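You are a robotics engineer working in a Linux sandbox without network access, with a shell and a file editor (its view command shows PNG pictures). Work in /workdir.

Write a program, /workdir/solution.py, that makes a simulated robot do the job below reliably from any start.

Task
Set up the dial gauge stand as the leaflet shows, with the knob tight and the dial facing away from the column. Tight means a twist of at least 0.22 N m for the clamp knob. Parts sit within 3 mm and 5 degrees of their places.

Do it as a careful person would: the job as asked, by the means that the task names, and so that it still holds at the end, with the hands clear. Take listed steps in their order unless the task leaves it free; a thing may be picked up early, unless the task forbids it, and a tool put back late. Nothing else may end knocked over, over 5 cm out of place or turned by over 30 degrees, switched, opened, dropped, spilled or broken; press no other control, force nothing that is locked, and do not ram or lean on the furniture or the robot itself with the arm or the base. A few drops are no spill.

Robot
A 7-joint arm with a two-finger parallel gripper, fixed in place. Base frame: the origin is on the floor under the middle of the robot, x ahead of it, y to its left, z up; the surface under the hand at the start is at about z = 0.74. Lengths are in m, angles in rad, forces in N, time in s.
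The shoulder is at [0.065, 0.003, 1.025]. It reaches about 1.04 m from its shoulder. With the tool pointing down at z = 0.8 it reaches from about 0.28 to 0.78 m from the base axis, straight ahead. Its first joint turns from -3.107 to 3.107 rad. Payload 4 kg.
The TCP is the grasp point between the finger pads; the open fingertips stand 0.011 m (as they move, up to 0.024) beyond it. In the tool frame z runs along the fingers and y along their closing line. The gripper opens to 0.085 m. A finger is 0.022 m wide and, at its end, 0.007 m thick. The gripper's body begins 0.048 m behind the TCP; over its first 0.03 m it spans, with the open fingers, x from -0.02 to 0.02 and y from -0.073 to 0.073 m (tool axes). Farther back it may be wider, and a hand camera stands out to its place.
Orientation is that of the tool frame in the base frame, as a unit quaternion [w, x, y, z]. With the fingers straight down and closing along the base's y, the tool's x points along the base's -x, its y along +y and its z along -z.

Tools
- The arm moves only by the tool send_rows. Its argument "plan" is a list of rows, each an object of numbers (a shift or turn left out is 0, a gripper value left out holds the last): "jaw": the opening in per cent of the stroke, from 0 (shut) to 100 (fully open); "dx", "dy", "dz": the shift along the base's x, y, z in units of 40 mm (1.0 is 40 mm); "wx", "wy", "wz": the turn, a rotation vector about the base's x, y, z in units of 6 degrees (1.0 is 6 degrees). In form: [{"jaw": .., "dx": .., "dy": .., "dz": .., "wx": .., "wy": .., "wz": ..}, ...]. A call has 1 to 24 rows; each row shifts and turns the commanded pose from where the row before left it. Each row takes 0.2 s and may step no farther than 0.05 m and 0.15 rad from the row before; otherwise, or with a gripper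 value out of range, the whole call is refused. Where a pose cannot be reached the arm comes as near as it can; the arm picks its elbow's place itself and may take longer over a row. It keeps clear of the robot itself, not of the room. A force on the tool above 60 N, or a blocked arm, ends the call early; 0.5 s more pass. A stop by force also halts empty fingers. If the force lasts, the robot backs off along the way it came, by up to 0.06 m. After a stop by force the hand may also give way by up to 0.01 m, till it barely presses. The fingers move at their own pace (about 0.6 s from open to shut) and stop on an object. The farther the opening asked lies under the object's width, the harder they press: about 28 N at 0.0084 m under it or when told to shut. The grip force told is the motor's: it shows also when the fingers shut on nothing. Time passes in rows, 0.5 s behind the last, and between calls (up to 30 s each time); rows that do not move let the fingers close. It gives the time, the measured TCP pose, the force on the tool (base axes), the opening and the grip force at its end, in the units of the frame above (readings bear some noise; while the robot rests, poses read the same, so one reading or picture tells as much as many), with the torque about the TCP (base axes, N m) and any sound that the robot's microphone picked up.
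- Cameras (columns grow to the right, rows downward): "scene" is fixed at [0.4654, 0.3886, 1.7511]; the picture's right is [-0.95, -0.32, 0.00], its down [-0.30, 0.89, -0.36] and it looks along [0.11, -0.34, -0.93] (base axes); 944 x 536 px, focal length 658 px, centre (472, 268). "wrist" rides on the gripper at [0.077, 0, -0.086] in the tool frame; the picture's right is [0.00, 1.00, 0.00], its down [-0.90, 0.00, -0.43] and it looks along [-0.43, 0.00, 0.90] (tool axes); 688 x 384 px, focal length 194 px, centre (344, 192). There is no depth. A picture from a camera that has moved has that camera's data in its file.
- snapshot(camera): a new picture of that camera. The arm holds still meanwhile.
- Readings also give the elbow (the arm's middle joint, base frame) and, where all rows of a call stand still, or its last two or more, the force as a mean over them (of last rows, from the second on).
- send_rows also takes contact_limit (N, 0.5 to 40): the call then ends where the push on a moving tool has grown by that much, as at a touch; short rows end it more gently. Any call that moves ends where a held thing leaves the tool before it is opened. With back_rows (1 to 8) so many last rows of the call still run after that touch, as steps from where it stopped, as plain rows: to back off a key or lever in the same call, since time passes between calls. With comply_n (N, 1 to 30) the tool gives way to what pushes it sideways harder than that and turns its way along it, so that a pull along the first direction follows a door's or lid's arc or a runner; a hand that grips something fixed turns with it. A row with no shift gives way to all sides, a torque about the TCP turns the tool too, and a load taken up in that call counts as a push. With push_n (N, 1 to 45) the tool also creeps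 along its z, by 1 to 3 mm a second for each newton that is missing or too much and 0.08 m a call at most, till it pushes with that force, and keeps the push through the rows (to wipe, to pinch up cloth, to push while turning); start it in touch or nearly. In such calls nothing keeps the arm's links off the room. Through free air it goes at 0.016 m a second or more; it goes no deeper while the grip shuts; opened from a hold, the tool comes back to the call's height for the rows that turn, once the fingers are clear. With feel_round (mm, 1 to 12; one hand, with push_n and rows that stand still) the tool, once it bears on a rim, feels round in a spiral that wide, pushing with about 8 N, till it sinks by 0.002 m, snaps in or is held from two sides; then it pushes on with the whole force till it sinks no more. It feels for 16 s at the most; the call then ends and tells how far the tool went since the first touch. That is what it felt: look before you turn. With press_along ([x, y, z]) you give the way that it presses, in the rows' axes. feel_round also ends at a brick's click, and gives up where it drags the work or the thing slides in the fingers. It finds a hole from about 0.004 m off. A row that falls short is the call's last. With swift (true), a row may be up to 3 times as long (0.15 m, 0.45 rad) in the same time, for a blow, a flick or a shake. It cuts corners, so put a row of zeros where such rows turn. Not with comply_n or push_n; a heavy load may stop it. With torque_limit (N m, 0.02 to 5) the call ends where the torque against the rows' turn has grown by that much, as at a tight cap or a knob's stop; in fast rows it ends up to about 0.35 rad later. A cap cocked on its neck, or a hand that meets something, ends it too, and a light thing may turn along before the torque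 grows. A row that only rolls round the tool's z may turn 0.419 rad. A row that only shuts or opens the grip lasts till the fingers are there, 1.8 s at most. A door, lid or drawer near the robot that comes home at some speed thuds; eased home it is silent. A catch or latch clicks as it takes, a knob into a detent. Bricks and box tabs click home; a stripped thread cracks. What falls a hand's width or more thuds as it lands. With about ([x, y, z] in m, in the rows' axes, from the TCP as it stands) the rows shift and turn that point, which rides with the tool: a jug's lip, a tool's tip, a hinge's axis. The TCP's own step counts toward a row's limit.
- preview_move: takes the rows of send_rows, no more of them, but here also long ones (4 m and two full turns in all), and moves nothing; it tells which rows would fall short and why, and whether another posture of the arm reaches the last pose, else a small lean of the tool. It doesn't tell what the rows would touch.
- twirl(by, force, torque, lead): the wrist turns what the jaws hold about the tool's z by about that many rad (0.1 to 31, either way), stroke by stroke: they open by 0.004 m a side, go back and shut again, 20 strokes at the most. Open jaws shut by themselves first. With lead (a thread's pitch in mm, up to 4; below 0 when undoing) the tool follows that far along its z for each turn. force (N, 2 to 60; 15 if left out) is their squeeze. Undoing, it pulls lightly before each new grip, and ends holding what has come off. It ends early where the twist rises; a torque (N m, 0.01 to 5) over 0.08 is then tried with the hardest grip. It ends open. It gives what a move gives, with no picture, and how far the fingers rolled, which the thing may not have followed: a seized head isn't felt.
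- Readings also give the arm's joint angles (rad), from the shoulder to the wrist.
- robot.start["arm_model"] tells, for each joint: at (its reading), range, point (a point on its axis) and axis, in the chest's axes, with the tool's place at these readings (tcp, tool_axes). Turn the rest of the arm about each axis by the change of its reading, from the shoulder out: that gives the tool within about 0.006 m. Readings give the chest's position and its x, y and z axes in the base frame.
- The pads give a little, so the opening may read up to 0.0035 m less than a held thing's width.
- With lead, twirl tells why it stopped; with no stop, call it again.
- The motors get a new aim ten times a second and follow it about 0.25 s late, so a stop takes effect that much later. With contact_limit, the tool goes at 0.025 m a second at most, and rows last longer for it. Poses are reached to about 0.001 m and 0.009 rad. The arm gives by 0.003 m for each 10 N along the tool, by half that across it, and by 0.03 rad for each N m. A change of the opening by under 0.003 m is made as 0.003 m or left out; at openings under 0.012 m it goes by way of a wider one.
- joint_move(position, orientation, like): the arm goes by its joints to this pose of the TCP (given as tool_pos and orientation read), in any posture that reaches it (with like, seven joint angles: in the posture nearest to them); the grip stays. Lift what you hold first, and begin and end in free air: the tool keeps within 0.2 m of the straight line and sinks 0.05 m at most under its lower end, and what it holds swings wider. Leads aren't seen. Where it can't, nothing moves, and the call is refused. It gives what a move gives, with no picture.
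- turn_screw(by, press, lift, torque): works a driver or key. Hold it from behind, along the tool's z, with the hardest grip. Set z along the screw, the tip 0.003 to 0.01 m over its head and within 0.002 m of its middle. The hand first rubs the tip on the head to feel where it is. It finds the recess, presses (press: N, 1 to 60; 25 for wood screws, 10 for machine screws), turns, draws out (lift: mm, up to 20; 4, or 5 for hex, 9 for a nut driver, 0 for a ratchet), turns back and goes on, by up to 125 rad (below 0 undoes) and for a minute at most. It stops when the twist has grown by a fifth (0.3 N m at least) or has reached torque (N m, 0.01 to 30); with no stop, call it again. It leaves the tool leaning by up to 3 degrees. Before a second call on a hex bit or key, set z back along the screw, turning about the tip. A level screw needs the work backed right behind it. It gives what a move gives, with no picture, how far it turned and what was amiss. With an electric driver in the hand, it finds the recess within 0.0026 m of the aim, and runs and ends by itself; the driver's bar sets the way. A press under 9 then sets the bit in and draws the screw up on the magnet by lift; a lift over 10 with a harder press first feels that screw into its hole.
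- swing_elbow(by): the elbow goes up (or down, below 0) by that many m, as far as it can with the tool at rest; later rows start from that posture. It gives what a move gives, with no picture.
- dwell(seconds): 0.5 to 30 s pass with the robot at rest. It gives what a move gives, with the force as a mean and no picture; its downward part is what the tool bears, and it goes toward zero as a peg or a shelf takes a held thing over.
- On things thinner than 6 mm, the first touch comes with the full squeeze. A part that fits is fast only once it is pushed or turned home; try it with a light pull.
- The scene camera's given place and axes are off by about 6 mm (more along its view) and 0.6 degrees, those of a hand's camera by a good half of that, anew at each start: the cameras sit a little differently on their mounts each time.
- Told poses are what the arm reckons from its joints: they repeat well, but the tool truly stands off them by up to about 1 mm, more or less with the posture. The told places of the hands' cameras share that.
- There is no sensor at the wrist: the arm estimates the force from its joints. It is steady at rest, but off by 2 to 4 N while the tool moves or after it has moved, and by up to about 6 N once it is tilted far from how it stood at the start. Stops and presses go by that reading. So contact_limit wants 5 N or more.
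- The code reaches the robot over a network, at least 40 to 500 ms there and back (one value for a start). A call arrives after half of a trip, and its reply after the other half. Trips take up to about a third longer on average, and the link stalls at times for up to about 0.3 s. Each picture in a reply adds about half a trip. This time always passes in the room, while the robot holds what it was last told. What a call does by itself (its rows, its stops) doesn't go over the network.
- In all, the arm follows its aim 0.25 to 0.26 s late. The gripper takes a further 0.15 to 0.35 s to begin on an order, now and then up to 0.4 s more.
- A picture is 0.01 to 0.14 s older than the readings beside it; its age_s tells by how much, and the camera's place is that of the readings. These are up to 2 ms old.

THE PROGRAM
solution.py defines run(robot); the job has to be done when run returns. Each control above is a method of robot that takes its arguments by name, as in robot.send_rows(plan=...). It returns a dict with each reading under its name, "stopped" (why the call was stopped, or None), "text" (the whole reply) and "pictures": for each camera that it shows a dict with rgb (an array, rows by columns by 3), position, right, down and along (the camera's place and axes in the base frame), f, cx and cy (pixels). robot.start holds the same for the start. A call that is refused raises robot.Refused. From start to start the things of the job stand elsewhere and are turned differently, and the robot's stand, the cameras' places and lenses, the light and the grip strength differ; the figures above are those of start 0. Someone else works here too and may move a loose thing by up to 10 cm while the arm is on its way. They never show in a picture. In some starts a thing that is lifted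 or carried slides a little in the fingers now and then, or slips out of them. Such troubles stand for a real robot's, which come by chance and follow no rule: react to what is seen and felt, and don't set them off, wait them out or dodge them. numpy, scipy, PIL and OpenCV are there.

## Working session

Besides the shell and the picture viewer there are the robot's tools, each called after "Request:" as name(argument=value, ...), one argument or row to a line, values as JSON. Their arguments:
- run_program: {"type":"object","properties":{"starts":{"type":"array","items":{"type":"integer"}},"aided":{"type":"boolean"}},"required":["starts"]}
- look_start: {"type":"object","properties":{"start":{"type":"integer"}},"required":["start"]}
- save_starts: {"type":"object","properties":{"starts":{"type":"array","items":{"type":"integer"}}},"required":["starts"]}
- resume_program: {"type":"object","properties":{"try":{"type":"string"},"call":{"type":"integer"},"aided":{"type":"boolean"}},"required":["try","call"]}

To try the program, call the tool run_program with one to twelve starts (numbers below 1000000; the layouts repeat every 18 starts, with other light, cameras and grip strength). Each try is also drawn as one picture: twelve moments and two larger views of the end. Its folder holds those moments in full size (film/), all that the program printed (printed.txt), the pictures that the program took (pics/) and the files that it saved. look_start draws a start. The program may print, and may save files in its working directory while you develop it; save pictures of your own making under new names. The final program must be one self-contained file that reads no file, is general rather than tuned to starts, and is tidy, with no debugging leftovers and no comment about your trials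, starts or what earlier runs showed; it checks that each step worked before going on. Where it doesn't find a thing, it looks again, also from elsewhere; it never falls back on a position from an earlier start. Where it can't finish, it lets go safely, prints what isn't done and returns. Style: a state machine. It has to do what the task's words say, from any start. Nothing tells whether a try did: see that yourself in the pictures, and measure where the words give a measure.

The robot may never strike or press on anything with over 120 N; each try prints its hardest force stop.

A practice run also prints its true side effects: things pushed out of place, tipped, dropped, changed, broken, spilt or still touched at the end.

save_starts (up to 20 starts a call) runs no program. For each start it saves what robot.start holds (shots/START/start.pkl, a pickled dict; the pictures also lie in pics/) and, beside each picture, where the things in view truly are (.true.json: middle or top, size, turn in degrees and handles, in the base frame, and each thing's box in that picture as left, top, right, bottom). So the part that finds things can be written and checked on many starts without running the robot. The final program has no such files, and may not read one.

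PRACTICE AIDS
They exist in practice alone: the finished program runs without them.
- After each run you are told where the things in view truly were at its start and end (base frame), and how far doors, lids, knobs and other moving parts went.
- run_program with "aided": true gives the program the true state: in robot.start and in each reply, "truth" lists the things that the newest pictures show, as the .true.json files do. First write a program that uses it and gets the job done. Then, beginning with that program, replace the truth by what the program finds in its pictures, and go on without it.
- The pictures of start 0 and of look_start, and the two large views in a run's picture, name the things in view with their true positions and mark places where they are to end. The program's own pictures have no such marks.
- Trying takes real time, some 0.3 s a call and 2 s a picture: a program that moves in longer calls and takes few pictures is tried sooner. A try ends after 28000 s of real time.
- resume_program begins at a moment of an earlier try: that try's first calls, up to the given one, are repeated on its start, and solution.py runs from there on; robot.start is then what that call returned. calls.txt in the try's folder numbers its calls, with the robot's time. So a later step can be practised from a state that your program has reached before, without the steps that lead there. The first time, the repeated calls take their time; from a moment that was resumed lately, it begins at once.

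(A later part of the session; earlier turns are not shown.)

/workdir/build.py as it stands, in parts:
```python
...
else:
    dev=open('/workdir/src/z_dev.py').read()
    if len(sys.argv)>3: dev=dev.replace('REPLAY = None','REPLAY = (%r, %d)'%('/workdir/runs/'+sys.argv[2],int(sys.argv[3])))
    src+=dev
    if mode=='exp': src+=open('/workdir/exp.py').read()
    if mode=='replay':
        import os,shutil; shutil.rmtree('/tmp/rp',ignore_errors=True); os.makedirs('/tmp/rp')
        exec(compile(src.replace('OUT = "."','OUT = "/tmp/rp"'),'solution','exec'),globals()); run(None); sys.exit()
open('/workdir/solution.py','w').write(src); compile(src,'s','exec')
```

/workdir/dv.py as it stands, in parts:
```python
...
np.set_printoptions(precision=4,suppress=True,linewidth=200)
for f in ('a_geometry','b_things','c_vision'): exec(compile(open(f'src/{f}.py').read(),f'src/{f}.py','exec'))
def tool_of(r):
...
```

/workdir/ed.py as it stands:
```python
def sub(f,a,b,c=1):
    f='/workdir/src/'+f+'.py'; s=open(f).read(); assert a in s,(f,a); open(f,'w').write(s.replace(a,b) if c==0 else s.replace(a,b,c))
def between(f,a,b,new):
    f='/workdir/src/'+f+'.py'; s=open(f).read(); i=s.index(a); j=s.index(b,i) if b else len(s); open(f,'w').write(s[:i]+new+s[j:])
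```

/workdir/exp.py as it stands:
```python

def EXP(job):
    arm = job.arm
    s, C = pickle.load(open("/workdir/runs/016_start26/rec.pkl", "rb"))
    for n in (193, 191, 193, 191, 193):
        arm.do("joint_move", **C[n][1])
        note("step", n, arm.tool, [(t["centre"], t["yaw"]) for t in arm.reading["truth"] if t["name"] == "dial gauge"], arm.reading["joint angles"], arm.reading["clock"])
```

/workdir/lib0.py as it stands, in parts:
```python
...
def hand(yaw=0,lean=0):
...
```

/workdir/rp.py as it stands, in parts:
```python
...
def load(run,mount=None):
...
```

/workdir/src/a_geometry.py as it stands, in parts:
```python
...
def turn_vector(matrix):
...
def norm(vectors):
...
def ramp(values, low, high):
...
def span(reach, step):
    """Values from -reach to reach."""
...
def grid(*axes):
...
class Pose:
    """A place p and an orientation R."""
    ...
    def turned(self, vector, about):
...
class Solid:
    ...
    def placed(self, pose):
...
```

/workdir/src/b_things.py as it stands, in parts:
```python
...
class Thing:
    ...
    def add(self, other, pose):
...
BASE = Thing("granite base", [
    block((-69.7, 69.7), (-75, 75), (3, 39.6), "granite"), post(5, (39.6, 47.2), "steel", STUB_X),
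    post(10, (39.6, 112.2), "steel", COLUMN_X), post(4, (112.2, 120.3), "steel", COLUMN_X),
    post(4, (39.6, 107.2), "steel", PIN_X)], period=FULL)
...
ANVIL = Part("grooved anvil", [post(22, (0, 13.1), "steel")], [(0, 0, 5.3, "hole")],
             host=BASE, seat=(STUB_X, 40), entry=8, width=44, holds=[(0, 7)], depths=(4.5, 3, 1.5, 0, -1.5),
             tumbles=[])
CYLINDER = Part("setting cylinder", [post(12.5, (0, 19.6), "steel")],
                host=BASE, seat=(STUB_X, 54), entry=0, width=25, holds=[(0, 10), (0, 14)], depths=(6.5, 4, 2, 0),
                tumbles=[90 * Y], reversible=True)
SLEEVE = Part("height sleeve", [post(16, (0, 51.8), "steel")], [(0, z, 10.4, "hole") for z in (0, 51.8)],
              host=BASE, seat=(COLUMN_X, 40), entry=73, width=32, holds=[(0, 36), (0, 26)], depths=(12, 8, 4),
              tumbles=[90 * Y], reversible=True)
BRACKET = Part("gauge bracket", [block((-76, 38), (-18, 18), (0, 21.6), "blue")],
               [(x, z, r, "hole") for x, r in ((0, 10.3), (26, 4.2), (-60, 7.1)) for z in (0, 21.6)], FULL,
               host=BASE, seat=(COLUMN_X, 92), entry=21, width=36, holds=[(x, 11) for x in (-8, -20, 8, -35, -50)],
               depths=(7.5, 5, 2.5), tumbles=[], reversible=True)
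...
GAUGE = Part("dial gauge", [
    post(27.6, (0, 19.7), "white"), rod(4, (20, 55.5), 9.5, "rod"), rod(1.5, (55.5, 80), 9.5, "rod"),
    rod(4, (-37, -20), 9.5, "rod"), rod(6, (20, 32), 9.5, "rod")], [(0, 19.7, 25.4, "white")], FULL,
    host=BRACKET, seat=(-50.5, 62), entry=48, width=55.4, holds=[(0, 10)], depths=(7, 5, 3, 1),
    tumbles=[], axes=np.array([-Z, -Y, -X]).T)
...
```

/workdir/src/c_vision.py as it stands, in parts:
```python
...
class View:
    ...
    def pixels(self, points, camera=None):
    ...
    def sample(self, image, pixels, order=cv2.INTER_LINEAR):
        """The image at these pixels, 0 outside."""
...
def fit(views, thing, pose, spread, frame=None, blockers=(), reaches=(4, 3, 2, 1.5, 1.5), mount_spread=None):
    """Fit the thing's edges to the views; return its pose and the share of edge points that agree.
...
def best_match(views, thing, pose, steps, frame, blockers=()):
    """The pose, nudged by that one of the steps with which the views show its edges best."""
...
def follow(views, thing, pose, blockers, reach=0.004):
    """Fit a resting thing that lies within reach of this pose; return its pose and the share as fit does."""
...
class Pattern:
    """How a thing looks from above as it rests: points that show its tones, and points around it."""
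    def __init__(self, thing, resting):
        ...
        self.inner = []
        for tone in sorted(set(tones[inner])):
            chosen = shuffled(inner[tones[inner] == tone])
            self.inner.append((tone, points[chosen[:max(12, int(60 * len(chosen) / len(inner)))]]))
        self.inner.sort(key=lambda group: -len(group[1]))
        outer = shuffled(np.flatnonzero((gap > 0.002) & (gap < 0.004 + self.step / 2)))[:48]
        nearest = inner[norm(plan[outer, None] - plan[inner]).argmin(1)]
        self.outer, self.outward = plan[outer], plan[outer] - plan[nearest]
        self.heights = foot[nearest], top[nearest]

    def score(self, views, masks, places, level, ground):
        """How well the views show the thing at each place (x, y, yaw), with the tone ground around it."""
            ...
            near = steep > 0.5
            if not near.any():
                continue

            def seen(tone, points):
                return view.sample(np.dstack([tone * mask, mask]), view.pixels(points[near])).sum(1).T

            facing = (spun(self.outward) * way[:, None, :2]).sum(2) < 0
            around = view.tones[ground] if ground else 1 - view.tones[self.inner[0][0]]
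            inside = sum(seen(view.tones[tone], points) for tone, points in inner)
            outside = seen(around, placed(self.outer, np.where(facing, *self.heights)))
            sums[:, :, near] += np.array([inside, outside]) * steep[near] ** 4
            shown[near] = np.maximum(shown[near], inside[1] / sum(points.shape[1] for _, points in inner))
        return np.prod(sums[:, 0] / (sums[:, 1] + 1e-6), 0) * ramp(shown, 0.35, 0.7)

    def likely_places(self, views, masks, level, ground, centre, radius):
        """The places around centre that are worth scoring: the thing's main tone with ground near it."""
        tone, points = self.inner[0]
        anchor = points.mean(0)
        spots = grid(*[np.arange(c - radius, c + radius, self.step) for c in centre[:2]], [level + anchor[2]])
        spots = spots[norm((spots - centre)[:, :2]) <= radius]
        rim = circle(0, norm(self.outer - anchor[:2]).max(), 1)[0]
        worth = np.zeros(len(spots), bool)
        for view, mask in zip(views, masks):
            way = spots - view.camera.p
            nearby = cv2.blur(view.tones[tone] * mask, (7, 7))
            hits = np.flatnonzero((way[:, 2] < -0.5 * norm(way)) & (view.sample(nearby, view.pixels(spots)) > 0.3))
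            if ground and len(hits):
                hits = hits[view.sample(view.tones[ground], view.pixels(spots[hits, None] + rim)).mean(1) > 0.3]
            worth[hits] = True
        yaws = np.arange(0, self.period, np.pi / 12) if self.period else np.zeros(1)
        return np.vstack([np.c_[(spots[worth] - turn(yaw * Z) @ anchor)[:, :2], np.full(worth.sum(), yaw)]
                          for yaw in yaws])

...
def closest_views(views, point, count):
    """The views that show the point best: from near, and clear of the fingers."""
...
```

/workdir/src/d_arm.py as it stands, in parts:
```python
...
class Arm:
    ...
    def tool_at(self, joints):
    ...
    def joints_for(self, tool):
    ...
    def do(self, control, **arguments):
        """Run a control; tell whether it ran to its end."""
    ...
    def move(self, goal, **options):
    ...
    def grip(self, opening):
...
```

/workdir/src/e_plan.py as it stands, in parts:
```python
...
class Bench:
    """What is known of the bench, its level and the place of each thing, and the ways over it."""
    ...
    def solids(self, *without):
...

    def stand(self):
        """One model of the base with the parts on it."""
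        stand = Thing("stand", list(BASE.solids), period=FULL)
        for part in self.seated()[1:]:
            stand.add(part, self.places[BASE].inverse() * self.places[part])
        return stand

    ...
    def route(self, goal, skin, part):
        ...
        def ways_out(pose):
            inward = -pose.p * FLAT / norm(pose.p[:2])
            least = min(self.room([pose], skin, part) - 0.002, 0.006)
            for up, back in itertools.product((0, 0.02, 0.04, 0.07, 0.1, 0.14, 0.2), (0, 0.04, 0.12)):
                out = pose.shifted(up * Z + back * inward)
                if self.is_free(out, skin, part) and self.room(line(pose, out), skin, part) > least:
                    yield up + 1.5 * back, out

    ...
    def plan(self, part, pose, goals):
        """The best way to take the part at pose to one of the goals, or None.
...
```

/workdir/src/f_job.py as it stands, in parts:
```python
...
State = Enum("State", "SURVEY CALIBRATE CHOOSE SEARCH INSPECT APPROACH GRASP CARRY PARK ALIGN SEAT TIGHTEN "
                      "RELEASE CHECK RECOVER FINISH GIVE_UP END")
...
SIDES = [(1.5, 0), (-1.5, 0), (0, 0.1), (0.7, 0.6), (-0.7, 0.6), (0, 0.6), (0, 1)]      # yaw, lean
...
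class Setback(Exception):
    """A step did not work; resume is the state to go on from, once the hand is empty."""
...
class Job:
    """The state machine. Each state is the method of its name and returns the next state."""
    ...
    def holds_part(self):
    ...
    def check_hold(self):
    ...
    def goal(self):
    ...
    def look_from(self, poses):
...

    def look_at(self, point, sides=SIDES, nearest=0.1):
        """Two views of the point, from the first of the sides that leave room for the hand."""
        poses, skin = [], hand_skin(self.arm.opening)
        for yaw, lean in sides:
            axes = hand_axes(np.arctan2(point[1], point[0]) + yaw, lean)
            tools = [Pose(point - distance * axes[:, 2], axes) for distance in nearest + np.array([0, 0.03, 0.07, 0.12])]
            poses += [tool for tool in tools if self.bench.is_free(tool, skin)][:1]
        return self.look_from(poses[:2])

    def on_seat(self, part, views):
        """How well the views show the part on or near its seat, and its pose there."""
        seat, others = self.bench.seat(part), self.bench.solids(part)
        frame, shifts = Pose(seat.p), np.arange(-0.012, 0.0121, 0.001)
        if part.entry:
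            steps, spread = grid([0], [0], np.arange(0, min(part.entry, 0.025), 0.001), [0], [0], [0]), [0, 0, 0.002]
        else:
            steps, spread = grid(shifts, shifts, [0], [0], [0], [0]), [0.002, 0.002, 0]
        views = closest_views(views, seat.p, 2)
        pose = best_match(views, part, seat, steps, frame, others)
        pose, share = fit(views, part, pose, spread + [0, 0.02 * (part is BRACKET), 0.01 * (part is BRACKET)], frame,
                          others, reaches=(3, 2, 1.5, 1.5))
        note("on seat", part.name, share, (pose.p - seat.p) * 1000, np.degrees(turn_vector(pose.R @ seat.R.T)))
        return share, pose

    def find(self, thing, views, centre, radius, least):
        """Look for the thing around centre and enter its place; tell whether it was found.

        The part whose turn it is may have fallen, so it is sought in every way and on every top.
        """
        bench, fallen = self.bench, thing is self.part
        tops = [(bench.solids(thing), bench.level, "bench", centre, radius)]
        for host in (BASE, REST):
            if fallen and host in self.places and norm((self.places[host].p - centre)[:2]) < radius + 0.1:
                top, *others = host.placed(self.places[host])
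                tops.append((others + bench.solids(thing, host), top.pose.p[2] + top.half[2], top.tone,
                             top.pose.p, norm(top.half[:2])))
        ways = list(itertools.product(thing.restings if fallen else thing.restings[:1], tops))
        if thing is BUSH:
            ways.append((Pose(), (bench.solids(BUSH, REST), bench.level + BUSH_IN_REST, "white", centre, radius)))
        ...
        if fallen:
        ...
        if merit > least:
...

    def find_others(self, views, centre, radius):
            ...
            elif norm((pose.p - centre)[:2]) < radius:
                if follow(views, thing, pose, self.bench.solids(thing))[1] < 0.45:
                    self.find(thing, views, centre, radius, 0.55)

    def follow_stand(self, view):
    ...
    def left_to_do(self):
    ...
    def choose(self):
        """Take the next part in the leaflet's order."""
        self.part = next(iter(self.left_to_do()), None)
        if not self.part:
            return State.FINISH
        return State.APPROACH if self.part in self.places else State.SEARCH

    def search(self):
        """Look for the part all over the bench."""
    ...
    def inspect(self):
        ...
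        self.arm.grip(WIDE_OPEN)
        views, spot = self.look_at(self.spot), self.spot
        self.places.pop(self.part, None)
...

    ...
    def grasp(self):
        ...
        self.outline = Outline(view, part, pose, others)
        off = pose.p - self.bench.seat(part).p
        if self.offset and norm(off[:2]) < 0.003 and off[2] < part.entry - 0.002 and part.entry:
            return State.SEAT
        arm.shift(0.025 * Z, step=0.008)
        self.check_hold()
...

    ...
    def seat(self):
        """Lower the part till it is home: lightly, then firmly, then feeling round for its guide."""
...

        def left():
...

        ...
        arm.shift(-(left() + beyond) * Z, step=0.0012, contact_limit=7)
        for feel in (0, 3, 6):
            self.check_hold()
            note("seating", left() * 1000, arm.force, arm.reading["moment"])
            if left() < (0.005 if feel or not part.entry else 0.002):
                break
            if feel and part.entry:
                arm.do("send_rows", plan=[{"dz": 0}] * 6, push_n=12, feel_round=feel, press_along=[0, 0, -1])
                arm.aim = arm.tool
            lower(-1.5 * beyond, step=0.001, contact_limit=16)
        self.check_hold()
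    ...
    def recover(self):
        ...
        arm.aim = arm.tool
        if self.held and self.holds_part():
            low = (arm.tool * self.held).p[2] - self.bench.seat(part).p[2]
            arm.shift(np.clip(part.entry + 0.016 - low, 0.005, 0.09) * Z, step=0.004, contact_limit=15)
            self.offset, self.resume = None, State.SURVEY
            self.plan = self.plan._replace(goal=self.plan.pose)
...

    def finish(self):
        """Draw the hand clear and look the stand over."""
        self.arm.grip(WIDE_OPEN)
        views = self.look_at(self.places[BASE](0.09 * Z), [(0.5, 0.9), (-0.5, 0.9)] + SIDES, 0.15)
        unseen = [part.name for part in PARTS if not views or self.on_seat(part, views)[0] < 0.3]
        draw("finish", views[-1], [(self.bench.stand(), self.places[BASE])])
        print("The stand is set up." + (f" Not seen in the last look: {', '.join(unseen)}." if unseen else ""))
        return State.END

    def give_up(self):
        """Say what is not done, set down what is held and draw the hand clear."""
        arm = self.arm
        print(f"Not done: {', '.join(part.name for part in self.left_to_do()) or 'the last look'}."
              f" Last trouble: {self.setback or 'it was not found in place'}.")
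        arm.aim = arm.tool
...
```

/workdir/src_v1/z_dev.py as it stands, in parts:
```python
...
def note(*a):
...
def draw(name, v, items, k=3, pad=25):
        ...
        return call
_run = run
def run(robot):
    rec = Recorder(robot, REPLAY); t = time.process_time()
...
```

```bash
cd /workdir && python - <<'E'
from ed import *
# contrast on granite
sub('c_vision','''        self.heights = foot[nearest], top[nearest]
''','''        self.heights = foot[nearest], top[nearest]
        self.rim = plan[nearest] - 0.002 * self.outward / norm(self.outward)[:, None]
''')
sub('c_vision','''            around = view.tones[ground] if ground else 1 - view.tones[self.inner[0][0]]
            inside = sum(seen(view.tones[tone], points) for tone, points in inner)
            outside = seen(around, placed(self.outer, np.where(facing, *self.heights)))
''','''            outer = placed(self.outer, np.where(facing, *self.heights))
            inside = sum(seen(view.tones[tone], points) for tone, points in inner)
            outside = seen(view.tones[ground], outer)
            if ground == "granite":         # too like the parts in tone, so the step in colour must tell
                beyond, within = view.pixels(outer[near]), view.pixels(placed(self.rim, self.heights[1])[near])
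                step = norm(view.sample(view.image, beyond) - view.sample(view.image, within))
                outside[0] = (ramp(step, 12, 35) * view.sample(mask, beyond)).sum(1)
''')
sub('c_vision','            if ground and len(hits):','            if len(hits):')
E
cat > t_gran.py <<'E'
from rp import *
import sys
def test(run,mount,base,part,sets,seated=()):
    a,V,C=load(run,np.array(mount)/1000); b=Bench(a); b.places[BASE]=Pose(base); b.level=base[2]
    for p in seated: b.places[p]=b.seat(p)
    top,*others=BASE.placed(b.places[BASE])
    for s in sets:
        views=[V[n]() for n in s]
        for r in part.restings:
            t=time.time(); m,p=Pattern(part,r).search(views,others+b.solids(part,BASE),top.pose.p[2]+top.half[2],'granite',top.pose.p,norm(top.half[:2]))
            print(s,'%.2f'%m,p and p(part.middle).round(3),'%.1fs'%(time.time()-t))
test('016*20',[-2.19,1.05,1.29,4.16,5.49,-4.93],[.6847,-.0099,.7398],ANVIL,[(60,62),(69,71),(80,82),(90,92),(99,101),(108,110)])
import re
l=[x for x in open('runs/016_start21/log.txt') if 'calibrated' in x][0]; print(l)
m=[float(x) for x in re.findall(r'\]\] \[([^\]]*)\]',l)[0].split()]; bp=[float(x) for x in re.findall(r'P\[([^|]*)\|',l)[0].split()]
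a,V,C=load('016*21'); print([n for n in V if 90<n<125])
test('016*21',m,bp,SLEEVE,[(96,98),(102,104),(107,109),(112,114),(117,119)],[ANVIL,CYLINDER])
E
python t_gran.py
```

```text
(60, 62) 0.96 [0.67 0.06 0.79] 0.1s
(69, 71) 0.94 [0.67 0.06 0.79] 0.1sTraceback (most recent call last):
  File "/workdir/t_gran.py", line 12, in <module>
    test('016*20',[-2.19,1.05,1.29,4.16,5.49,-4.93],[.6847,-.0099,.7398],ANVIL,[(60,62),(69,71),(80,82),(90,92),(99,101),(108,110)])
    ~~~~^^^^^^^^^^^^^^^^^^^^^^^^^^^^^^^^^^^^^^^^^^^^^^^^^^^^^^^^^^^^^^^^^^^^^^^^^^^^^^^^^^^^^^^^^^^^^^^^^^^^^^^^^^^^^^^^^^^^^^^^^^^^
  File "/workdir/t_gran.py", line 8, in test
    views=[V[n]() for n in s]
           ~^^^
KeyError: 80
```

```bash
cd /workdir && sed -i 's/views=\[V\[n\]() for n in s\]/views=[V[n]() for n in sorted(V) if n<=s[1]][-2:]/' t_gran.py && python t_gran.py
```

```text
(60, 62) 0.96 [0.67 0.06 0.79] 0.1s
(69, 71) 0.94 [0.67 0.06 0.79] 0.1s
(80, 82) 0.88 [0.67 0.06 0.79] 0.1s
(90, 92) 0.87 [0.67 0.06 0.79] 0.1s
(99, 101) 0.90 [0.67 0.06 0.79] 0.1s
(108, 110) 0.93 [0.67 0.06 0.79] 0.1s
27 calibrated 0.8163 P[0.6853 0.1401 0.7398|x [1. 0. 0.] z [0. 0. 1.]] [ 0.49 -0.27  0.99  0.69  1.51  0.47] [0.78 0.2724 0.5875 0.2661]

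[95, 98, 102, 104, 107, 109, 112, 114, 117, 119, 122, 124]
(96, 98) 0.95 [0.66 0.09 0.81] 0.1s
(96, 98) 0.37 [0.66 0.08 0.8 ] 1.4s
(102, 104) 0.96 [0.66 0.09 0.81] 0.2s
(102, 104) 0.32 [0.65 0.1  0.8 ] 1.8s
(107, 109) 0.95 [0.66 0.09 0.81] 0.1s
(107, 109) 0.31 [0.64 0.11 0.8 ] 1.7s
(112, 114) 0.96 [0.66 0.09 0.81] 0.1s
(112, 114) 0.44 [0.64 0.11 0.8 ] 1.6s
(117, 119) 0.94 [0.66 0.09 0.81] 0.1s
(117, 119) 0.26 [0.64 0.11 0.8 ] 1.2s
```

```bash
cd /workdir && python - <<'E'
from ed import *
between('f_job','    def on_seat(self, part, views):','    def find(self','''    def on_seat(self, part, views):
        """How well the views show the part on or near its seat, and its pose there."""
        seat = self.goal() if part is GAUGE and self.offset else self.bench.seat(part)
        others, frame = self.bench.solids(part), Pose(seat(part.holds[0]))
        shifts, heights = span(0 if part.entry else 0.012, 0.001), np.arange(0, min(part.entry, 0.025) + 1e-6, 0.001)
        yaw = {GAUGE: 0.6, BRACKET: 0.1}.get(part, 0)
        views = closest_views(views, seat.p, 2)
        pose = best_match(views, part, seat, grid(shifts, shifts, heights, [0], [0], span(yaw, 0.04)), frame, others)
        spread = [0, 0, 0.002, 0, 0.02 * (part is BRACKET), 0.1 * yaw] if part.entry else [0.002, 0.002, 0, 0, 0, 0]
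        pose, share = fit(views, part, pose, spread, frame, others, reaches=(3, 2, 1.5, 1.5))
        note("on seat", part.name, share, (pose.p - seat.p) * 1000, np.degrees(turn_vector(pose.R @ seat.R.T)))
        return share, pose

''')
sub('f_job','''                if follow(views, thing, pose, self.bench.solids(thing))[1] < 0.45:
                    self.find(thing, views, centre, radius, 0.55)
''','''                seen, share = follow(views, thing, pose, self.bench.solids(thing))
                if share > 0.55:
                    self.places[thing] = seen
                else:
                    self.find(thing, views, centre, radius, 0.55)
''')
sub('f_job','''    def look_at(self, point, sides=SIDES, nearest=0.1):
        """Two views of the point, from the first of the sides that leave room for the hand."""''','''    def look_at(self, point, sides, count):
        """Views of the point, from the first of the sides that leave room for the hand."""''')
sub('f_job','for distance in nearest + np.array([0, 0.03, 0.07, 0.12])]','for distance in (0.1, 0.13, 0.17, 0.22)]')
sub('f_job','return self.look_from(poses[:2])','return self.look_from(poses[:count])')
sub('f_job','self.look_at(self.spot), self.spot','self.look_at(self.spot, SIDES, 2), self.spot')
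sub('f_job','''        self.part = next(iter(self.left_to_do()), None)
        if not self.part:
            return State.FINISH
''','''        if not self.left_to_do():
            return State.FINISH
        self.part = self.left_to_do()[0]
''')
sub('f_job','''        off = pose.p - self.bench.seat(part).p
        if self.offset and norm(off[:2]) < 0.003 and off[2] < part.entry - 0.002 and part.entry:
            return State.SEAT
''','''        if self.offset and self.bench.in_guide(part, pose):
            if part.period:
                arm.move(arm.aim.turned(turn_vector(self.goal().R @ pose.R.T) * Z, pose(part.holds[0])), step=0.002)
            return State.SEAT
''')
sub('e_plan','''    def stand(self):''','''    def in_guide(self, part, pose):
        """Whether the part at this pose is on its stub, column or bush, though perhaps not home."""
        off = pose(part.holds[0]) - self.seat(part)(part.holds[0])
        return norm(off[:2]) < 0.004 and -0.004 < off[2] < part.entry - 0.002 and part.entry > 0

    def stand(self):''')
sub('f_job','''        for feel in (0, 3, 6):
            self.check_hold()
            note("seating", left() * 1000, arm.force, arm.reading["moment"])
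            if left() < (0.005 if feel or not part.entry else 0.002):
                break
            if feel and part.entry:
''','''        for feel in (0, 3, 6):
            self.check_hold()
            note("seating", left() * 1000, arm.force, arm.reading["moment"])
            if left() < (0.005 if feel or not part.entry else 0.002):
                break
            if part is GAUGE and (feel or left() > part.entry - 0.005):
                break                       # a push from the side would turn it in the fingers
            if feel and part.entry:
''')
sub('f_job','''        if self.held and self.holds_part():
            low =''','''        if self.held and self.holds_part():
            if self.bench.in_guide(part, self.plan.pose):
                return State.RELEASE
            low =''')
between('f_job','    def finish(self):','    def give_up(self):','''    def finish(self):
        """Draw the hand clear and make sure from there that the dial still faces the right way."""
        self.spot = self.places[GAUGE](GAUGE.middle)
        views = self.look_at(self.spot + 0.03 * Z, SIDES[:-4:-1][:1] + [(0, 0.8), (0, 0.6), (0, 0.3)], 1)
        if not views:
            raise Setback("there is no clear way back")
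        share, self.places[GAUGE] = self.on_seat(GAUGE, views)
        draw("finish", views[-1], [(GAUGE, self.places[GAUGE]), (BASE, self.places[BASE])])
        if share < 0.35 or self.left_to_do():
            return State.INSPECT
        print("The stand is set up.")
        return State.END

''')
sub('f_job','SIDES[:-4:-1][:1] + [(0, 0.8), (0, 0.6), (0, 0.3)]','[(0, 0.8), (0, 0.6), (0, 0.3)]')
sub('e_plan','(0, 0.02, 0.04, 0.07, 0.1, 0.14, 0.2)','(0, 0.02, 0.035, 0.05, 0.07, 0.1, 0.14, 0.2)')
s=open('src/z_dev.py').read()
s=s.replace('''_run = run
''','''DROP = {}
_dropped, _rng, _carry = set(), [], Job.carry
def _carry2(job):
    arm = job.arm
    if not _rng: _rng.append(np.random.default_rng(int(np.asarray(arm.robot.start["pictures"]["wrist"]["rgb"]).sum())))
    key = job.part.name.split()[-1]
    if key in _dropped or not job.offset: return _carry(job)
    _dropped.add(key)
    if _rng[0].random() >= DROP.get(key, 0): return _carry(job)
    swing = arm.swing
    def part_way(goal):
        j0 = np.array(arm.reading["joint angles"]); s = _rng[0].uniform(0.1, 1)
        swing(arm.tool_at(j0 + s * (arm.joints_for(goal) - j0))); pose = arm.tool * job.held
        arm.grip(job.part.width + 0.008); arm.do("dwell", seconds=1)
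        note("DROPPED", key, s, pose, [(t["centre"], t["yaw"], t["tilt"], t["foot_top_z"]) for t in arm.reading.get("truth", []) if t["name"] == job.part.name])
        return False
    arm.swing = part_way
    try: return _carry(job)
    finally: del arm.swing
Job.carry = _carry2
_run = run
''')
open('src/z_dev.py','w').write(s)
s=open('build.py').read()
s=s.replace("    src+=dev\n","    import os\n    dev=dev.replace('DROP = {}','DROP = dict(%s)'%os.environ.get('DROP',''))\n    src+=dev\n")
open('build.py','w').write(s)
E
for r in 016_start26 016_start18 016_start22 016_start24 016_start25; do echo == $r; python build.py replay $r 999; grep -a "on seat\|MISM\|Error" /tmp/rp/log.txt | tail -8; done
```

```text
== 016_start26
30 MISMATCH send_rows snapshot
== 016_start18
30 MISMATCH send_rows snapshot
== 016_start22
30 MISMATCH send_rows snapshot
== 016_start24
30 MISMATCH send_rows snapshot
== 016_start25
30 MISMATCH send_rows snapshot
```

```bash
cd /workdir && DROP="gauge=1,bush=.5,knob=.5,bracket=.4,sleeve=.3,cylinder=.3,anvil=.3" python build.py dev
```

```text
(no output)
```

Request:
run_program(
  starts=[19,23,28,29,30,31,32,33,35],
  aided=true,
)

```text
start 19: the program ran to its end; ended at 574 s after 184 calls; force stops 0; side effects: none; picture: runs/020_start19/film.png
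truly, at the start (base frame, m): grooved anvil middle [0.588, -0.075, 0.747], turned -8.0 degrees; setting cylinder middle [0.533, 0.081, 0.75], turned -95.0 degrees; height sleeve middle [0.628, 0.214, 0.766], turned 84.0 degrees; gauge bracket middle [0.691, 0.269, 0.751], turned 12.0 degrees; flanged bush middle [0.741, -0.157, 0.796], turned -86.0 degrees; dial gauge middle [0.622, -0.164, 0.75], turned -72.0 degrees; clamp knob middle [0.67, -0.098, 0.751], turned -89.0 degrees
truly, at the end (base frame, m): grooved anvil middle [0.653, 0.04, 0.787], turned 8.0 degrees; setting cylinder middle [0.654, 0.04, 0.804], turned -110.0 degrees; height sleeve middle [0.713, 0.04, 0.806], turned 17.0 degrees; gauge bracket middle [0.673, 0.138, 0.751], turned -87.0 degrees; flanged bush middle [0.741, -0.157, 0.796], turned -86.0 degrees; dial gauge middle [0.622, -0.164, 0.75], turned -72.0 degrees; clamp knob middle [0.67, -0.098, 0.751], turned -89.0 degrees; granite stand base middle [0.685, 0.04, 0.8], turned -90.0 degrees; gauge rest middle [0.743, -0.187, 0.767], turned -86.0 degrees
Not done: gauge bracket, clamp knob, flanged bush, dial gauge. Last trouble: there is no way to take it.

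start 23: the program ran to its end; ended at 872 s after 326 calls; force stops 0; side effects: none; picture: runs/020_start23/film.png
truly, at the start (base frame, m): grooved anvil middle [0.701, 0.345, 0.747], turned 94.0 degrees; setting cylinder middle [0.709, 0.285, 0.75], turned 118.0 degrees; height sleeve middle [0.514, 0.098, 0.766], turned -48.0 degrees; gauge bracket middle [0.616, 0.324, 0.751], turned -22.0 degrees; flanged bush middle [0.741, -0.133, 0.796], turned -64.0 degrees; dial gauge middle [0.635, -0.209, 0.75], turned -61.0 degrees; clamp knob middle [0.551, -0.07, 0.751], turned 118.0 degrees; granite stand base middle [0.685, 0.09, 0.8], turned -90.0 degrees
truly, at the end (base frame, m): grooved anvil middle [0.653, 0.09, 0.787], turned 68.0 degrees; setting cylinder middle [0.653, 0.09, 0.804], turned 89.0 degrees; height sleeve middle [0.713, 0.091, 0.806], turned -8.0 degrees; gauge bracket middle [0.694, 0.09, 0.843], turned -90.0 degrees; flanged bush middle [0.741, -0.133, 0.796], turned -64.0 degrees; dial gauge middle [0.635, -0.209, 0.75], turned -61.0 degrees; clamp knob middle [0.717, 0.16, 0.791], turned -128.0 degrees; granite stand base middle [0.685, 0.09, 0.8], turned -90.0 degrees; gauge rest middle [0.754, -0.16, 0.767], turned -64.0 degrees
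Not done: clamp knob, flanged bush, dial gauge. Last trouble: the arm was stopped on its way.

start 28: the program ran to its end; ended at 663 s after 306 calls; force stops 0; side effects: none; picture: runs/020_start28/film.png
truly, at the start (base frame, m): grooved anvil middle [0.524, -0.059, 0.747], turned -137.0 degrees; setting cylinder middle [0.806, 0.226, 0.75], turned 53.0 degrees; height sleeve middle [0.531, 0.068, 0.766], turned 44.0 degrees; gauge bracket middle [0.644, 0.272, 0.751], turned -41.0 degrees; flanged bush middle [0.749, -0.204, 0.796], turned -83.0 degrees; dial gauge middle [0.556, -0.202, 0.75], turned 124.0 degrees; clamp knob middle [0.657, -0.265, 0.751], turned -86.0 degrees
truly, at the end (base frame, m): grooved anvil middle [0.653, -0.01, 0.787], turned -140.0 degrees; setting cylinder middle [0.654, -0.01, 0.804], turned 8.0 degrees; height sleeve middle [0.713, -0.01, 0.806], turned 30.0 degrees; gauge bracket middle [0.77, 0.016, 0.791], turned 0.0 degrees; flanged bush middle [0.749, -0.204, 0.796], turned -83.0 degrees; dial gauge middle [0.556, -0.202, 0.75], turned 124.0 degrees; clamp knob middle [0.657, -0.265, 0.751], turned -86.0 degrees; granite stand base middle [0.685, -0.01, 0.8], turned -90.0 degrees; gauge rest middle [0.753, -0.234, 0.767], turned -83.0 degrees
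Not done: gauge bracket, clamp knob, flanged bush, dial gauge. Last trouble: the arm was stopped on its way.

start 29: the program ran to its end; ended at 821 s after 321 calls; force stops 0; side effects: none; picture: runs/020_start29/film.png
truly, at the start (base frame, m): grooved anvil middle [0.505, -0.031, 0.747], turned 54.0 degrees; setting cylinder middle [0.492, 0.227, 0.75], turned -21.0 degrees; height sleeve middle [0.564, 0.206, 0.766], turned 45.0 degrees; gauge bracket middle [0.833, 0.285, 0.751], turned 151.0 degrees; flanged bush middle [0.607, -0.183, 0.796], turned -89.0 degrees; dial gauge middle [0.742, -0.101, 0.75], turned 117.0 degrees; clamp knob middle [0.413, -0.074, 0.751], turned 0.0 degrees; granite stand base middle [0.685, 0.04, 0.8], turned -90.0 degrees
truly, at the end (base frame, m): grooved anvil middle [0.653, 0.04, 0.787], turned 56.0 degrees; setting cylinder middle [0.654, 0.041, 0.804], turned -51.0 degrees; height sleeve middle [0.713, 0.04, 0.806], turned 30.0 degrees; gauge bracket middle [0.694, 0.041, 0.843], turned -90.0 degrees; flanged bush middle [0.607, -0.183, 0.796], turned -89.0 degrees; dial gauge middle [0.742, -0.101, 0.75], turned 117.0 degrees; clamp knob middle [0.658, -0.006, 0.791], turned -5.0 degrees; granite stand base middle [0.685, 0.04, 0.8], turned -90.0 degrees; gauge rest middle [0.607, -0.213, 0.767], turned -89.0 degrees
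Not done: clamp knob, flanged bush, dial gauge. Last trouble: there is no way to take it.

start 30: the program ran to its end; ended at 470 s after 166 calls; force stops 0; side effects: none; picture: runs/020_start30/film.png
truly, at the start (base frame, m): grooved anvil middle [0.487, 0.177, 0.747], turned 150.0 degrees; setting cylinder middle [0.57, 0.113, 0.75], turned -111.0 degrees; height sleeve middle [0.776, -0.122, 0.766], turned 5.0 degrees; gauge bracket middle [0.663, 0.186, 0.751], turned -94.0 degrees; flanged bush middle [0.683, -0.109, 0.796], turned -115.0 degrees; dial gauge middle [0.754, -0.302, 0.75], turned -72.0 degrees; clamp knob middle [0.551, -0.095, 0.751], turned 125.0 degrees; granite stand base middle [0.685, 0.04, 0.8], turned -90.0 degrees
truly, at the end (base frame, m): grooved anvil middle [0.653, 0.04, 0.787], turned 124.0 degrees; setting cylinder middle [0.654, 0.04, 0.804], turned -124.0 degrees; height sleeve middle [0.713, 0.04, 0.806], turned 66.0 degrees; gauge bracket middle [0.678, 0.146, 0.751], turned -94.0 degrees; flanged bush middle [0.683, -0.109, 0.796], turned -115.0 degrees; dial gauge middle [0.754, -0.302, 0.75], turned -72.0 degrees; clamp knob middle [0.551, -0.095, 0.751], turned 125.0 degrees; granite stand base middle [0.685, 0.04, 0.8], turned -90.0 degrees; gauge rest middle [0.67, -0.137, 0.767], turned -115.0 degrees
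Not done: gauge bracket, clamp knob, flanged bush, dial gauge. Last trouble: there is no way to take it.

start 31: the program ran to its end; ended at 476 s after 198 calls; force stops 0; side effects: none; picture: runs/020_start31/film.png
truly, at the start (base frame, m): grooved anvil middle [0.582, 0.154, 0.747], turned 73.0 degrees; setting cylinder middle [0.695, 0.112, 0.75], turned 37.0 degrees; height sleeve middle [0.48, -0.043, 0.766], turned 167.0 degrees; gauge bracket middle [0.691, 0.261, 0.751], turned -71.0 degrees; flanged bush middle [0.727, -0.205, 0.796], turned -89.0 degrees; dial gauge middle [0.541, -0.21, 0.75], turned 126.0 degrees; clamp knob middle [0.546, 0.003, 0.751], turned 81.0 degrees; granite stand base middle [0.685, -0.01, 0.8], turned -90.0 degrees
truly, at the end (base frame, m): grooved anvil middle [0.653, -0.01, 0.787], turned 57.0 degrees; setting cylinder middle [0.653, -0.009, 0.804], turned 22.0 degrees; height sleeve middle [0.713, -0.01, 0.806], turned 167.0 degrees; gauge bracket middle [0.694, -0.01, 0.843], turned -90.0 degrees; flanged bush middle [0.727, -0.205, 0.796], turned -89.0 degrees; dial gauge middle [0.541, -0.21, 0.75], turned 126.0 degrees; clamp knob middle [0.89, 0.338, 0.758], turned 25.0 degrees; granite stand base middle [0.685, -0.01, 0.8], turned -90.0 degrees; gauge rest middle [0.728, -0.235, 0.767], turned -89.0 degrees
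Not done: clamp knob, flanged bush, dial gauge. Last trouble: there is no way to take it.

start 32: the program ran to its end; ended at 1119 s after 391 calls; force stops 0; side effects: none; picture: runs/020_start32/film.png
truly, at the start (base frame, m): grooved anvil middle [0.489, 0.42, 0.747], turned 164.0 degrees; setting cylinder middle [0.694, 0.481, 0.75], turned -96.0 degrees; height sleeve middle [0.663, 0.313, 0.766], turned -43.0 degrees; gauge bracket middle [0.785, 0.457, 0.751], turned 131.0 degrees; flanged bush middle [0.667, -0.106, 0.796], turned -76.0 degrees; dial gauge middle [0.568, 0.105, 0.75], turned 127.0 degrees; clamp knob middle [0.693, -0.048, 0.751], turned -179.0 degrees; granite stand base middle [0.685, 0.14, 0.8], turned -90.0 degrees
truly, at the end (base frame, m): grooved anvil middle [0.653, 0.14, 0.787], turned 118.0 degrees; setting cylinder middle [0.654, 0.128, 0.804], turned -127.0 degrees; height sleeve middle [0.713, 0.14, 0.806], turned -73.0 degrees; gauge bracket middle [0.694, 0.14, 0.843], turned -90.0 degrees; flanged bush middle [0.653, 0.141, 0.848], turned -61.0 degrees; dial gauge middle [0.643, 0.198, 0.793], turned 161.0 degrees; clamp knob middle [0.713, 0.14, 0.865], turned 36.0 degrees; gauge rest middle [0.674, -0.135, 0.767], turned -76.0 degrees; granite stand base middle [0.685, 0.14, 0.8], turned -90.0 degrees
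Not done: dial gauge. Last trouble: the arm was stopped on its way.

start 33: the program ran to its end; ended at 1110 s after 237 calls; force stops 0; side effects: none; picture: runs/020_start33/film.png
truly, at the start (base frame, m): grooved anvil middle [0.775, 0.134, 0.747], turned 13.0 degrees; setting cylinder middle [0.655, -0.03, 0.75], turned 121.0 degrees; height sleeve middle [0.595, -0.015, 0.766], turned 166.0 degrees; gauge bracket middle [0.61, 0.173, 0.751], turned -157.0 degrees; flanged bush middle [0.756, -0.393, 0.796], turned -121.0 degrees; dial gauge middle [0.582, -0.343, 0.75], turned 139.0 degrees; clamp knob middle [0.438, -0.119, 0.751], turned 124.0 degrees; granite stand base middle [0.685, -0.16, 0.8], turned -90.0 degrees
truly, at the end (base frame, m): grooved anvil middle [0.653, -0.159, 0.787], turned -2.0 degrees; setting cylinder middle [0.654, -0.16, 0.804], turned 121.0 degrees; height sleeve middle [0.713, -0.16, 0.806], turned 163.0 degrees; gauge bracket middle [0.694, -0.16, 0.843], turned -90.0 degrees; flanged bush middle [0.751, -0.289, 0.75], turned -73.0 degrees; dial gauge middle [0.582, -0.343, 0.75], turned 139.0 degrees; clamp knob middle [0.713, -0.16, 0.865], turned 13.0 degrees; granite stand base middle [0.685, -0.16, 0.8], turned -90.0 degrees
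Not done: flanged bush, dial gauge. Last trouble: there is no way to take it.

start 35: the program ran to its end; ended at 726 s after 270 calls; force stops 0; side effects: none; picture: runs/020_start35/film.png
truly, at the start (base frame, m): grooved anvil middle [0.658, 0.28, 0.747], turned 104.0 degrees; setting cylinder middle [0.467, 0.386, 0.75], turned -129.0 degrees; height sleeve middle [0.541, 0.26, 0.766], turned -59.0 degrees; gauge bracket middle [0.779, 0.442, 0.751], turned -19.0 degrees; flanged bush middle [0.733, -0.084, 0.796], turned -77.0 degrees; dial gauge middle [0.599, 0.002, 0.75], turned 19.0 degrees; clamp knob middle [0.684, -0.017, 0.751], turned -106.0 degrees; gauge rest middle [0.74, -0.114, 0.767], turned -77.0 degrees; granite stand base middle [0.685, 0.14, 0.8], turned -90.0 degrees
truly, at the end (base frame, m): grooved anvil middle [0.653, 0.14, 0.787], turned 74.0 degrees; gauge bracket middle [0.694, 0.14, 0.843], turned 90.0 degrees; flanged bush middle [0.653, 0.14, 0.848], turned -75.0 degrees; dial gauge middle [0.653, 0.14, 0.873], turned -91.0 degrees; clamp knob middle [0.713, 0.14, 0.865], turned -173.0 degrees; granite stand base middle [0.685, 0.14, 0.8], turned -90.0 degrees; gauge rest middle [0.74, -0.114, 0.767], turned -77.0 degrees; gauge stand leaflet middle [0.934, 0.086, 0.873], turned -99.0 degrees
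The stand is set up.
```

```bash
cd /workdir; for r in runs/020*; do echo == $r; grep -a "DROPPED\|SETBACK\|Error" $r/log.txt | sed 's/|x[^]]*\] z/ z/' | cut -c1-190; done
```

```text
== runs/020_start19
80 DROPPED sleeve 0.5327 P[0.6829 0.1273 0.8527 z [ 0. -0.  1.]] [[[0.684 0.168 0.756] 0 90 [0.737 0.775]]]
80 SETBACK the arm was stopped on its way
139 DROPPED bracket 0.6253 P[0.7175 0.1344 0.8622 z [-0.    0.01  1.  ]] [[[0.673 0.138 0.751] -87 0 [0.74 0.762]]]
139 SETBACK the arm was stopped on its way
147 SETBACK there is no way to take it
152 SETBACK there is no way to take it
157 SETBACK there is no way to take it
162 SETBACK there is no way to take it
167 SETBACK there is no way to take it
172 SETBACK there is no way to take it
177 SETBACK there is no way to take it
182 SETBACK there is no way to take it
== runs/020_start23
40 DROPPED anvil 0.7974 P[0.6768 0.1373 0.8226 z [-0. -0.  1.]] [[[0.677 0.138 0.787] 68 0 [0.78 0.794]]]
40 SETBACK the arm was stopped on its way
102 DROPPED sleeve 0.448 P[0.6245 0.0984 0.8469 z [0. 0. 1.]] [[[0.58 0.091 0.756] -115 90 [0.738 0.774]]]
102 SETBACK the arm was stopped on its way
171 DROPPED bracket 0.1729 P[0.6483 0.2986 0.8263 z [-0.  0.  1.]] [[[0.634 0.287 0.751] -43 0 [0.74 0.762]]]
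171 SETBACK the arm was stopped on its way
212 DROPPED knob 0.9914 P[0.7129 0.0881 0.8959 z [0. 0. 1.]] [[[0.717 0.16 0.791] -128 180 [0.78 0.802]]]
212 SETBACK the arm was stopped on its way
== runs/020_start28
60 DROPPED cylinder 0.363 P[0.7761 0.1320 0.8463 z [0. 0. 1.]] [[[0.773 0.134 0.75] 30 0 [0.74 0.76]]]
60 SETBACK the arm was stopped on its way
120 DROPPED bracket 0.9734 P[0.7139 -0.0007 0.8871 z [0. 0. 1.]] [[[0.692 -0.002 0.848] -109 35 [0.805 0.891]]]
120 SETBACK the arm was stopped on its way
142 SETBACK it is not in sight
184 SETBACK it is not in sight
214 SETBACK the arm was stopped on its way
222 SETBACK the arm was stopped on its way
== runs/020_start29
96 SETBACK it is not in the fingers
159 DROPPED knob 0.7152 P[0.6570 -0.0086 0.8717 z [-0.  0.  1.]] [[[0.658 -0.008 0.791] -7 0 [0.78 0.802]]]
159 SETBACK the arm was stopped on its way
180 SETBACK it has shifted in the fingers
214 SETBACK there is no way to take it
== runs/020_start30
78 DROPPED sleeve 0.7781 P[0.7327 0.0069 0.8729 z [-0. -0.  1.]] [[[0.733 0.007 0.806] 6 0 [0.78 0.832]]]
78 SETBACK the arm was stopped on its way
122 DROPPED bracket 0.2709 P[0.6940 0.1461 0.8378 z [-0.  0.  1.]] [[[0.678 0.146 0.751] -94 0 [0.74 0.762]]]
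122 SETBACK the arm was stopped on its way
129 SETBACK there is no way to take it
134 SETBACK there is no way to take it
139 SETBACK there is no way to take it
144 SETBACK there is no way to take it
149 SETBACK there is no way to take it
154 SETBACK there is no way to take it
159 SETBACK there is no way to take it
164 SETBACK there is no way to take it
== runs/020_start31
134 DROPPED knob 0.9105 P[0.7018 -0.0101 0.8939 z [-0.  0.  1.]] [[[0.888 0.337 0.758] 25 90 [0.733 0.783]]]
134 SETBACK the arm was stopped on its way
161 SETBACK there is no way to take it
166 SETBACK there is no way to take it
171 SETBACK there is no way to take it
176 SETBACK there is no way to take it
181 SETBACK there is no way to take it
186 SETBACK there is no way to take it
191 SETBACK there is no way to take it
196 SETBACK there is no way to take it
== runs/020_start32
40 DROPPED anvil 0.3606 P[0.5658 0.3271 0.8176 z [0. 0. 1.]] [[[0.566 0.329 0.747] 153 0 [0.74 0.754]]]
40 SETBACK the arm was stopped on its way
57 SETBACK the arm was stopped on its way
95 SETBACK the arm was stopped on its way
177 DROPPED bracket 0.7517 P[0.6672 0.2095 0.8695 z [ 0. -0.  1.]] [[[0.652 0.201 0.791] -59 0 [0.78 0.802]]]
177 SETBACK the arm was stopped on its way
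264 DROPPED gauge 0.3282 P[0.6497 0.1842 0.8915 z [-0.48 -0.18  0.86]] [[[0.643 0.198 0.793] 161 77 [0.765 0.822]]]
264 SETBACK the arm was stopped on its way
== runs/020_start33
192 DROPPED bush 0.3908 P[0.7348 -0.2982 0.8502 z [ 0.01 -0.01  1.  ]] [[[0.751 -0.289 0.75] -73 78 [0.732 0.767]]]
192 SETBACK the arm was stopped on its way
199 SETBACK there is no way to take it
204 SETBACK there is no way to take it
209 SETBACK there is no way to take it
214 SETBACK there is no way to take it
219 SETBACK there is no way to take it
224 SETBACK there is no way to take it
229 SETBACK there is no way to take it
234 SETBACK there is no way to take it
== runs/020_start35
59 DROPPED cylinder 0.303 P[0.5372 0.3230 0.8177 z [0. 0. 1.]] [[[0.537 0.322 0.75] -123 0 [0.74 0.76]]]
59 SETBACK the arm was stopped on its way
119 DROPPED bracket 0.6438 P[0.7795 0.2278 0.8533 z [0.08 0.1  0.99]] [[[0.745 0.276 0.751] 92 180 [0.74 0.762]]]
119 SETBACK the arm was stopped on its way
166 DROPPED knob 0.9326 P[0.7129 0.1290 0.8906 z [ 0. -0.  1.]] [[[0.733 0.041 0.751] -128 0 [0.74 0.762]]]
166 SETBACK the arm was stopped on its way
235 DROPPED gauge 0.3584 P[0.6906 0.1469 0.9303 z [-0.53 -0.17  0.83]] [[[0.573 0.151 0.75] -35 90 [0.74 0.76]]]
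235 SETBACK the arm was stopped on its way
```

```bash
cd /workdir && cat > t_slip.py <<'E'
import pickle,glob,numpy as np,sys
np.set_printoptions(precision=3,suppress=True,linewidth=200)
for f in sorted(glob.glob('runs/0[1-9]*/rec.pkl')):
    if f[5:8] in('017','018','019') or int(f[5:8])<int(sys.argv[1]): continue
    s,C=pickle.load(open(f,'rb')); t0=None; picks=0; out=[]
    for n,(name,k,r) in enumerate(C):
        if isinstance(r,str) or 'tool_pos' not in r: continue
        p=np.array(r['tool_pos'])
        if name=='send_rows' and k['plan'][0].get('jaw')==0: t0=r['clock']; p0=p; d=0; last=p; w=r['width']; picks+=1; ff=r['finger_force']
        elif t0:
            d+=np.linalg.norm(p-last); last=p
            if 'left the tool' in (r['stopped'] or ''): out.append('%d w%.0f t%.1f d%.0f up%.0f'%(n+1,w*1000,r['clock']-t0,d*1000,(p-p0)[2]*1000)); t0=None
    print(f[5:16],'picks',picks,'F%.0f'%ff,out)
E
python t_slip.py 10
```

```text
010_start1/ picks 2 F41 ['78 w25 t4.9 d187 up94']
011_start1/ picks 6 F41 ['78 w25 t4.9 d187 up94', '103 w24 t3.1 d97 up97']
012_start1/ picks 6 F41 ['78 w25 t4.9 d187 up94', '103 w24 t3.1 d97 up97']
013_start10 picks 11 F38 ['57 w25 t3.3 d96 up96', '102 w32 t1.9 d39 up39', '128 w31 t4.9 d157 up101', '198 w35 t1.8 d24 up24']
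013_start13 picks 7 F26 []
013_start2/ picks 8 F28 ['322 w56 t4.6 d95 up95']
013_start8/ picks 8 F33 ['962 w36 t4.1 d99 up99']
014_start8/ picks 0 F33 []
015_start16 picks 7 F35 []
016_start18 picks 7 F31 []
016_start20 picks 10 F43 ['36 w44 t1.7 d25 up25', '55 w44 t5.2 d259 up87', '266 w56 t4.4 d95 up95']
016_start21 picks 9 F23 ['90 w31 t5.3 d209 up127']
016_start22 picks 9 F32 []
016_start24 picks 8 F28 []
016_start25 picks 8 F29 []
016_start26 picks 8 F34 ['76 w32 t5.7 d148 up108']
016_start27 picks 10 F24 ['36 w43 t1.8 d25 up25', '54 w43 t3.5 d94 up94']
020_start19 picks 6 F32 []
020_start23 picks 9 F36 []
020_start28 picks 6 F20 []
020_start29 picks 8 F21 []
020_start30 picks 5 F28 []
020_start31 picks 5 F29 []
020_start32 picks 12 F35 ['57 w43 t3.8 d75 up75', '95 w25 t4.8 d75 up75']
020_start33 picks 8 F20 []
020_start35 picks 11 F30 []
```

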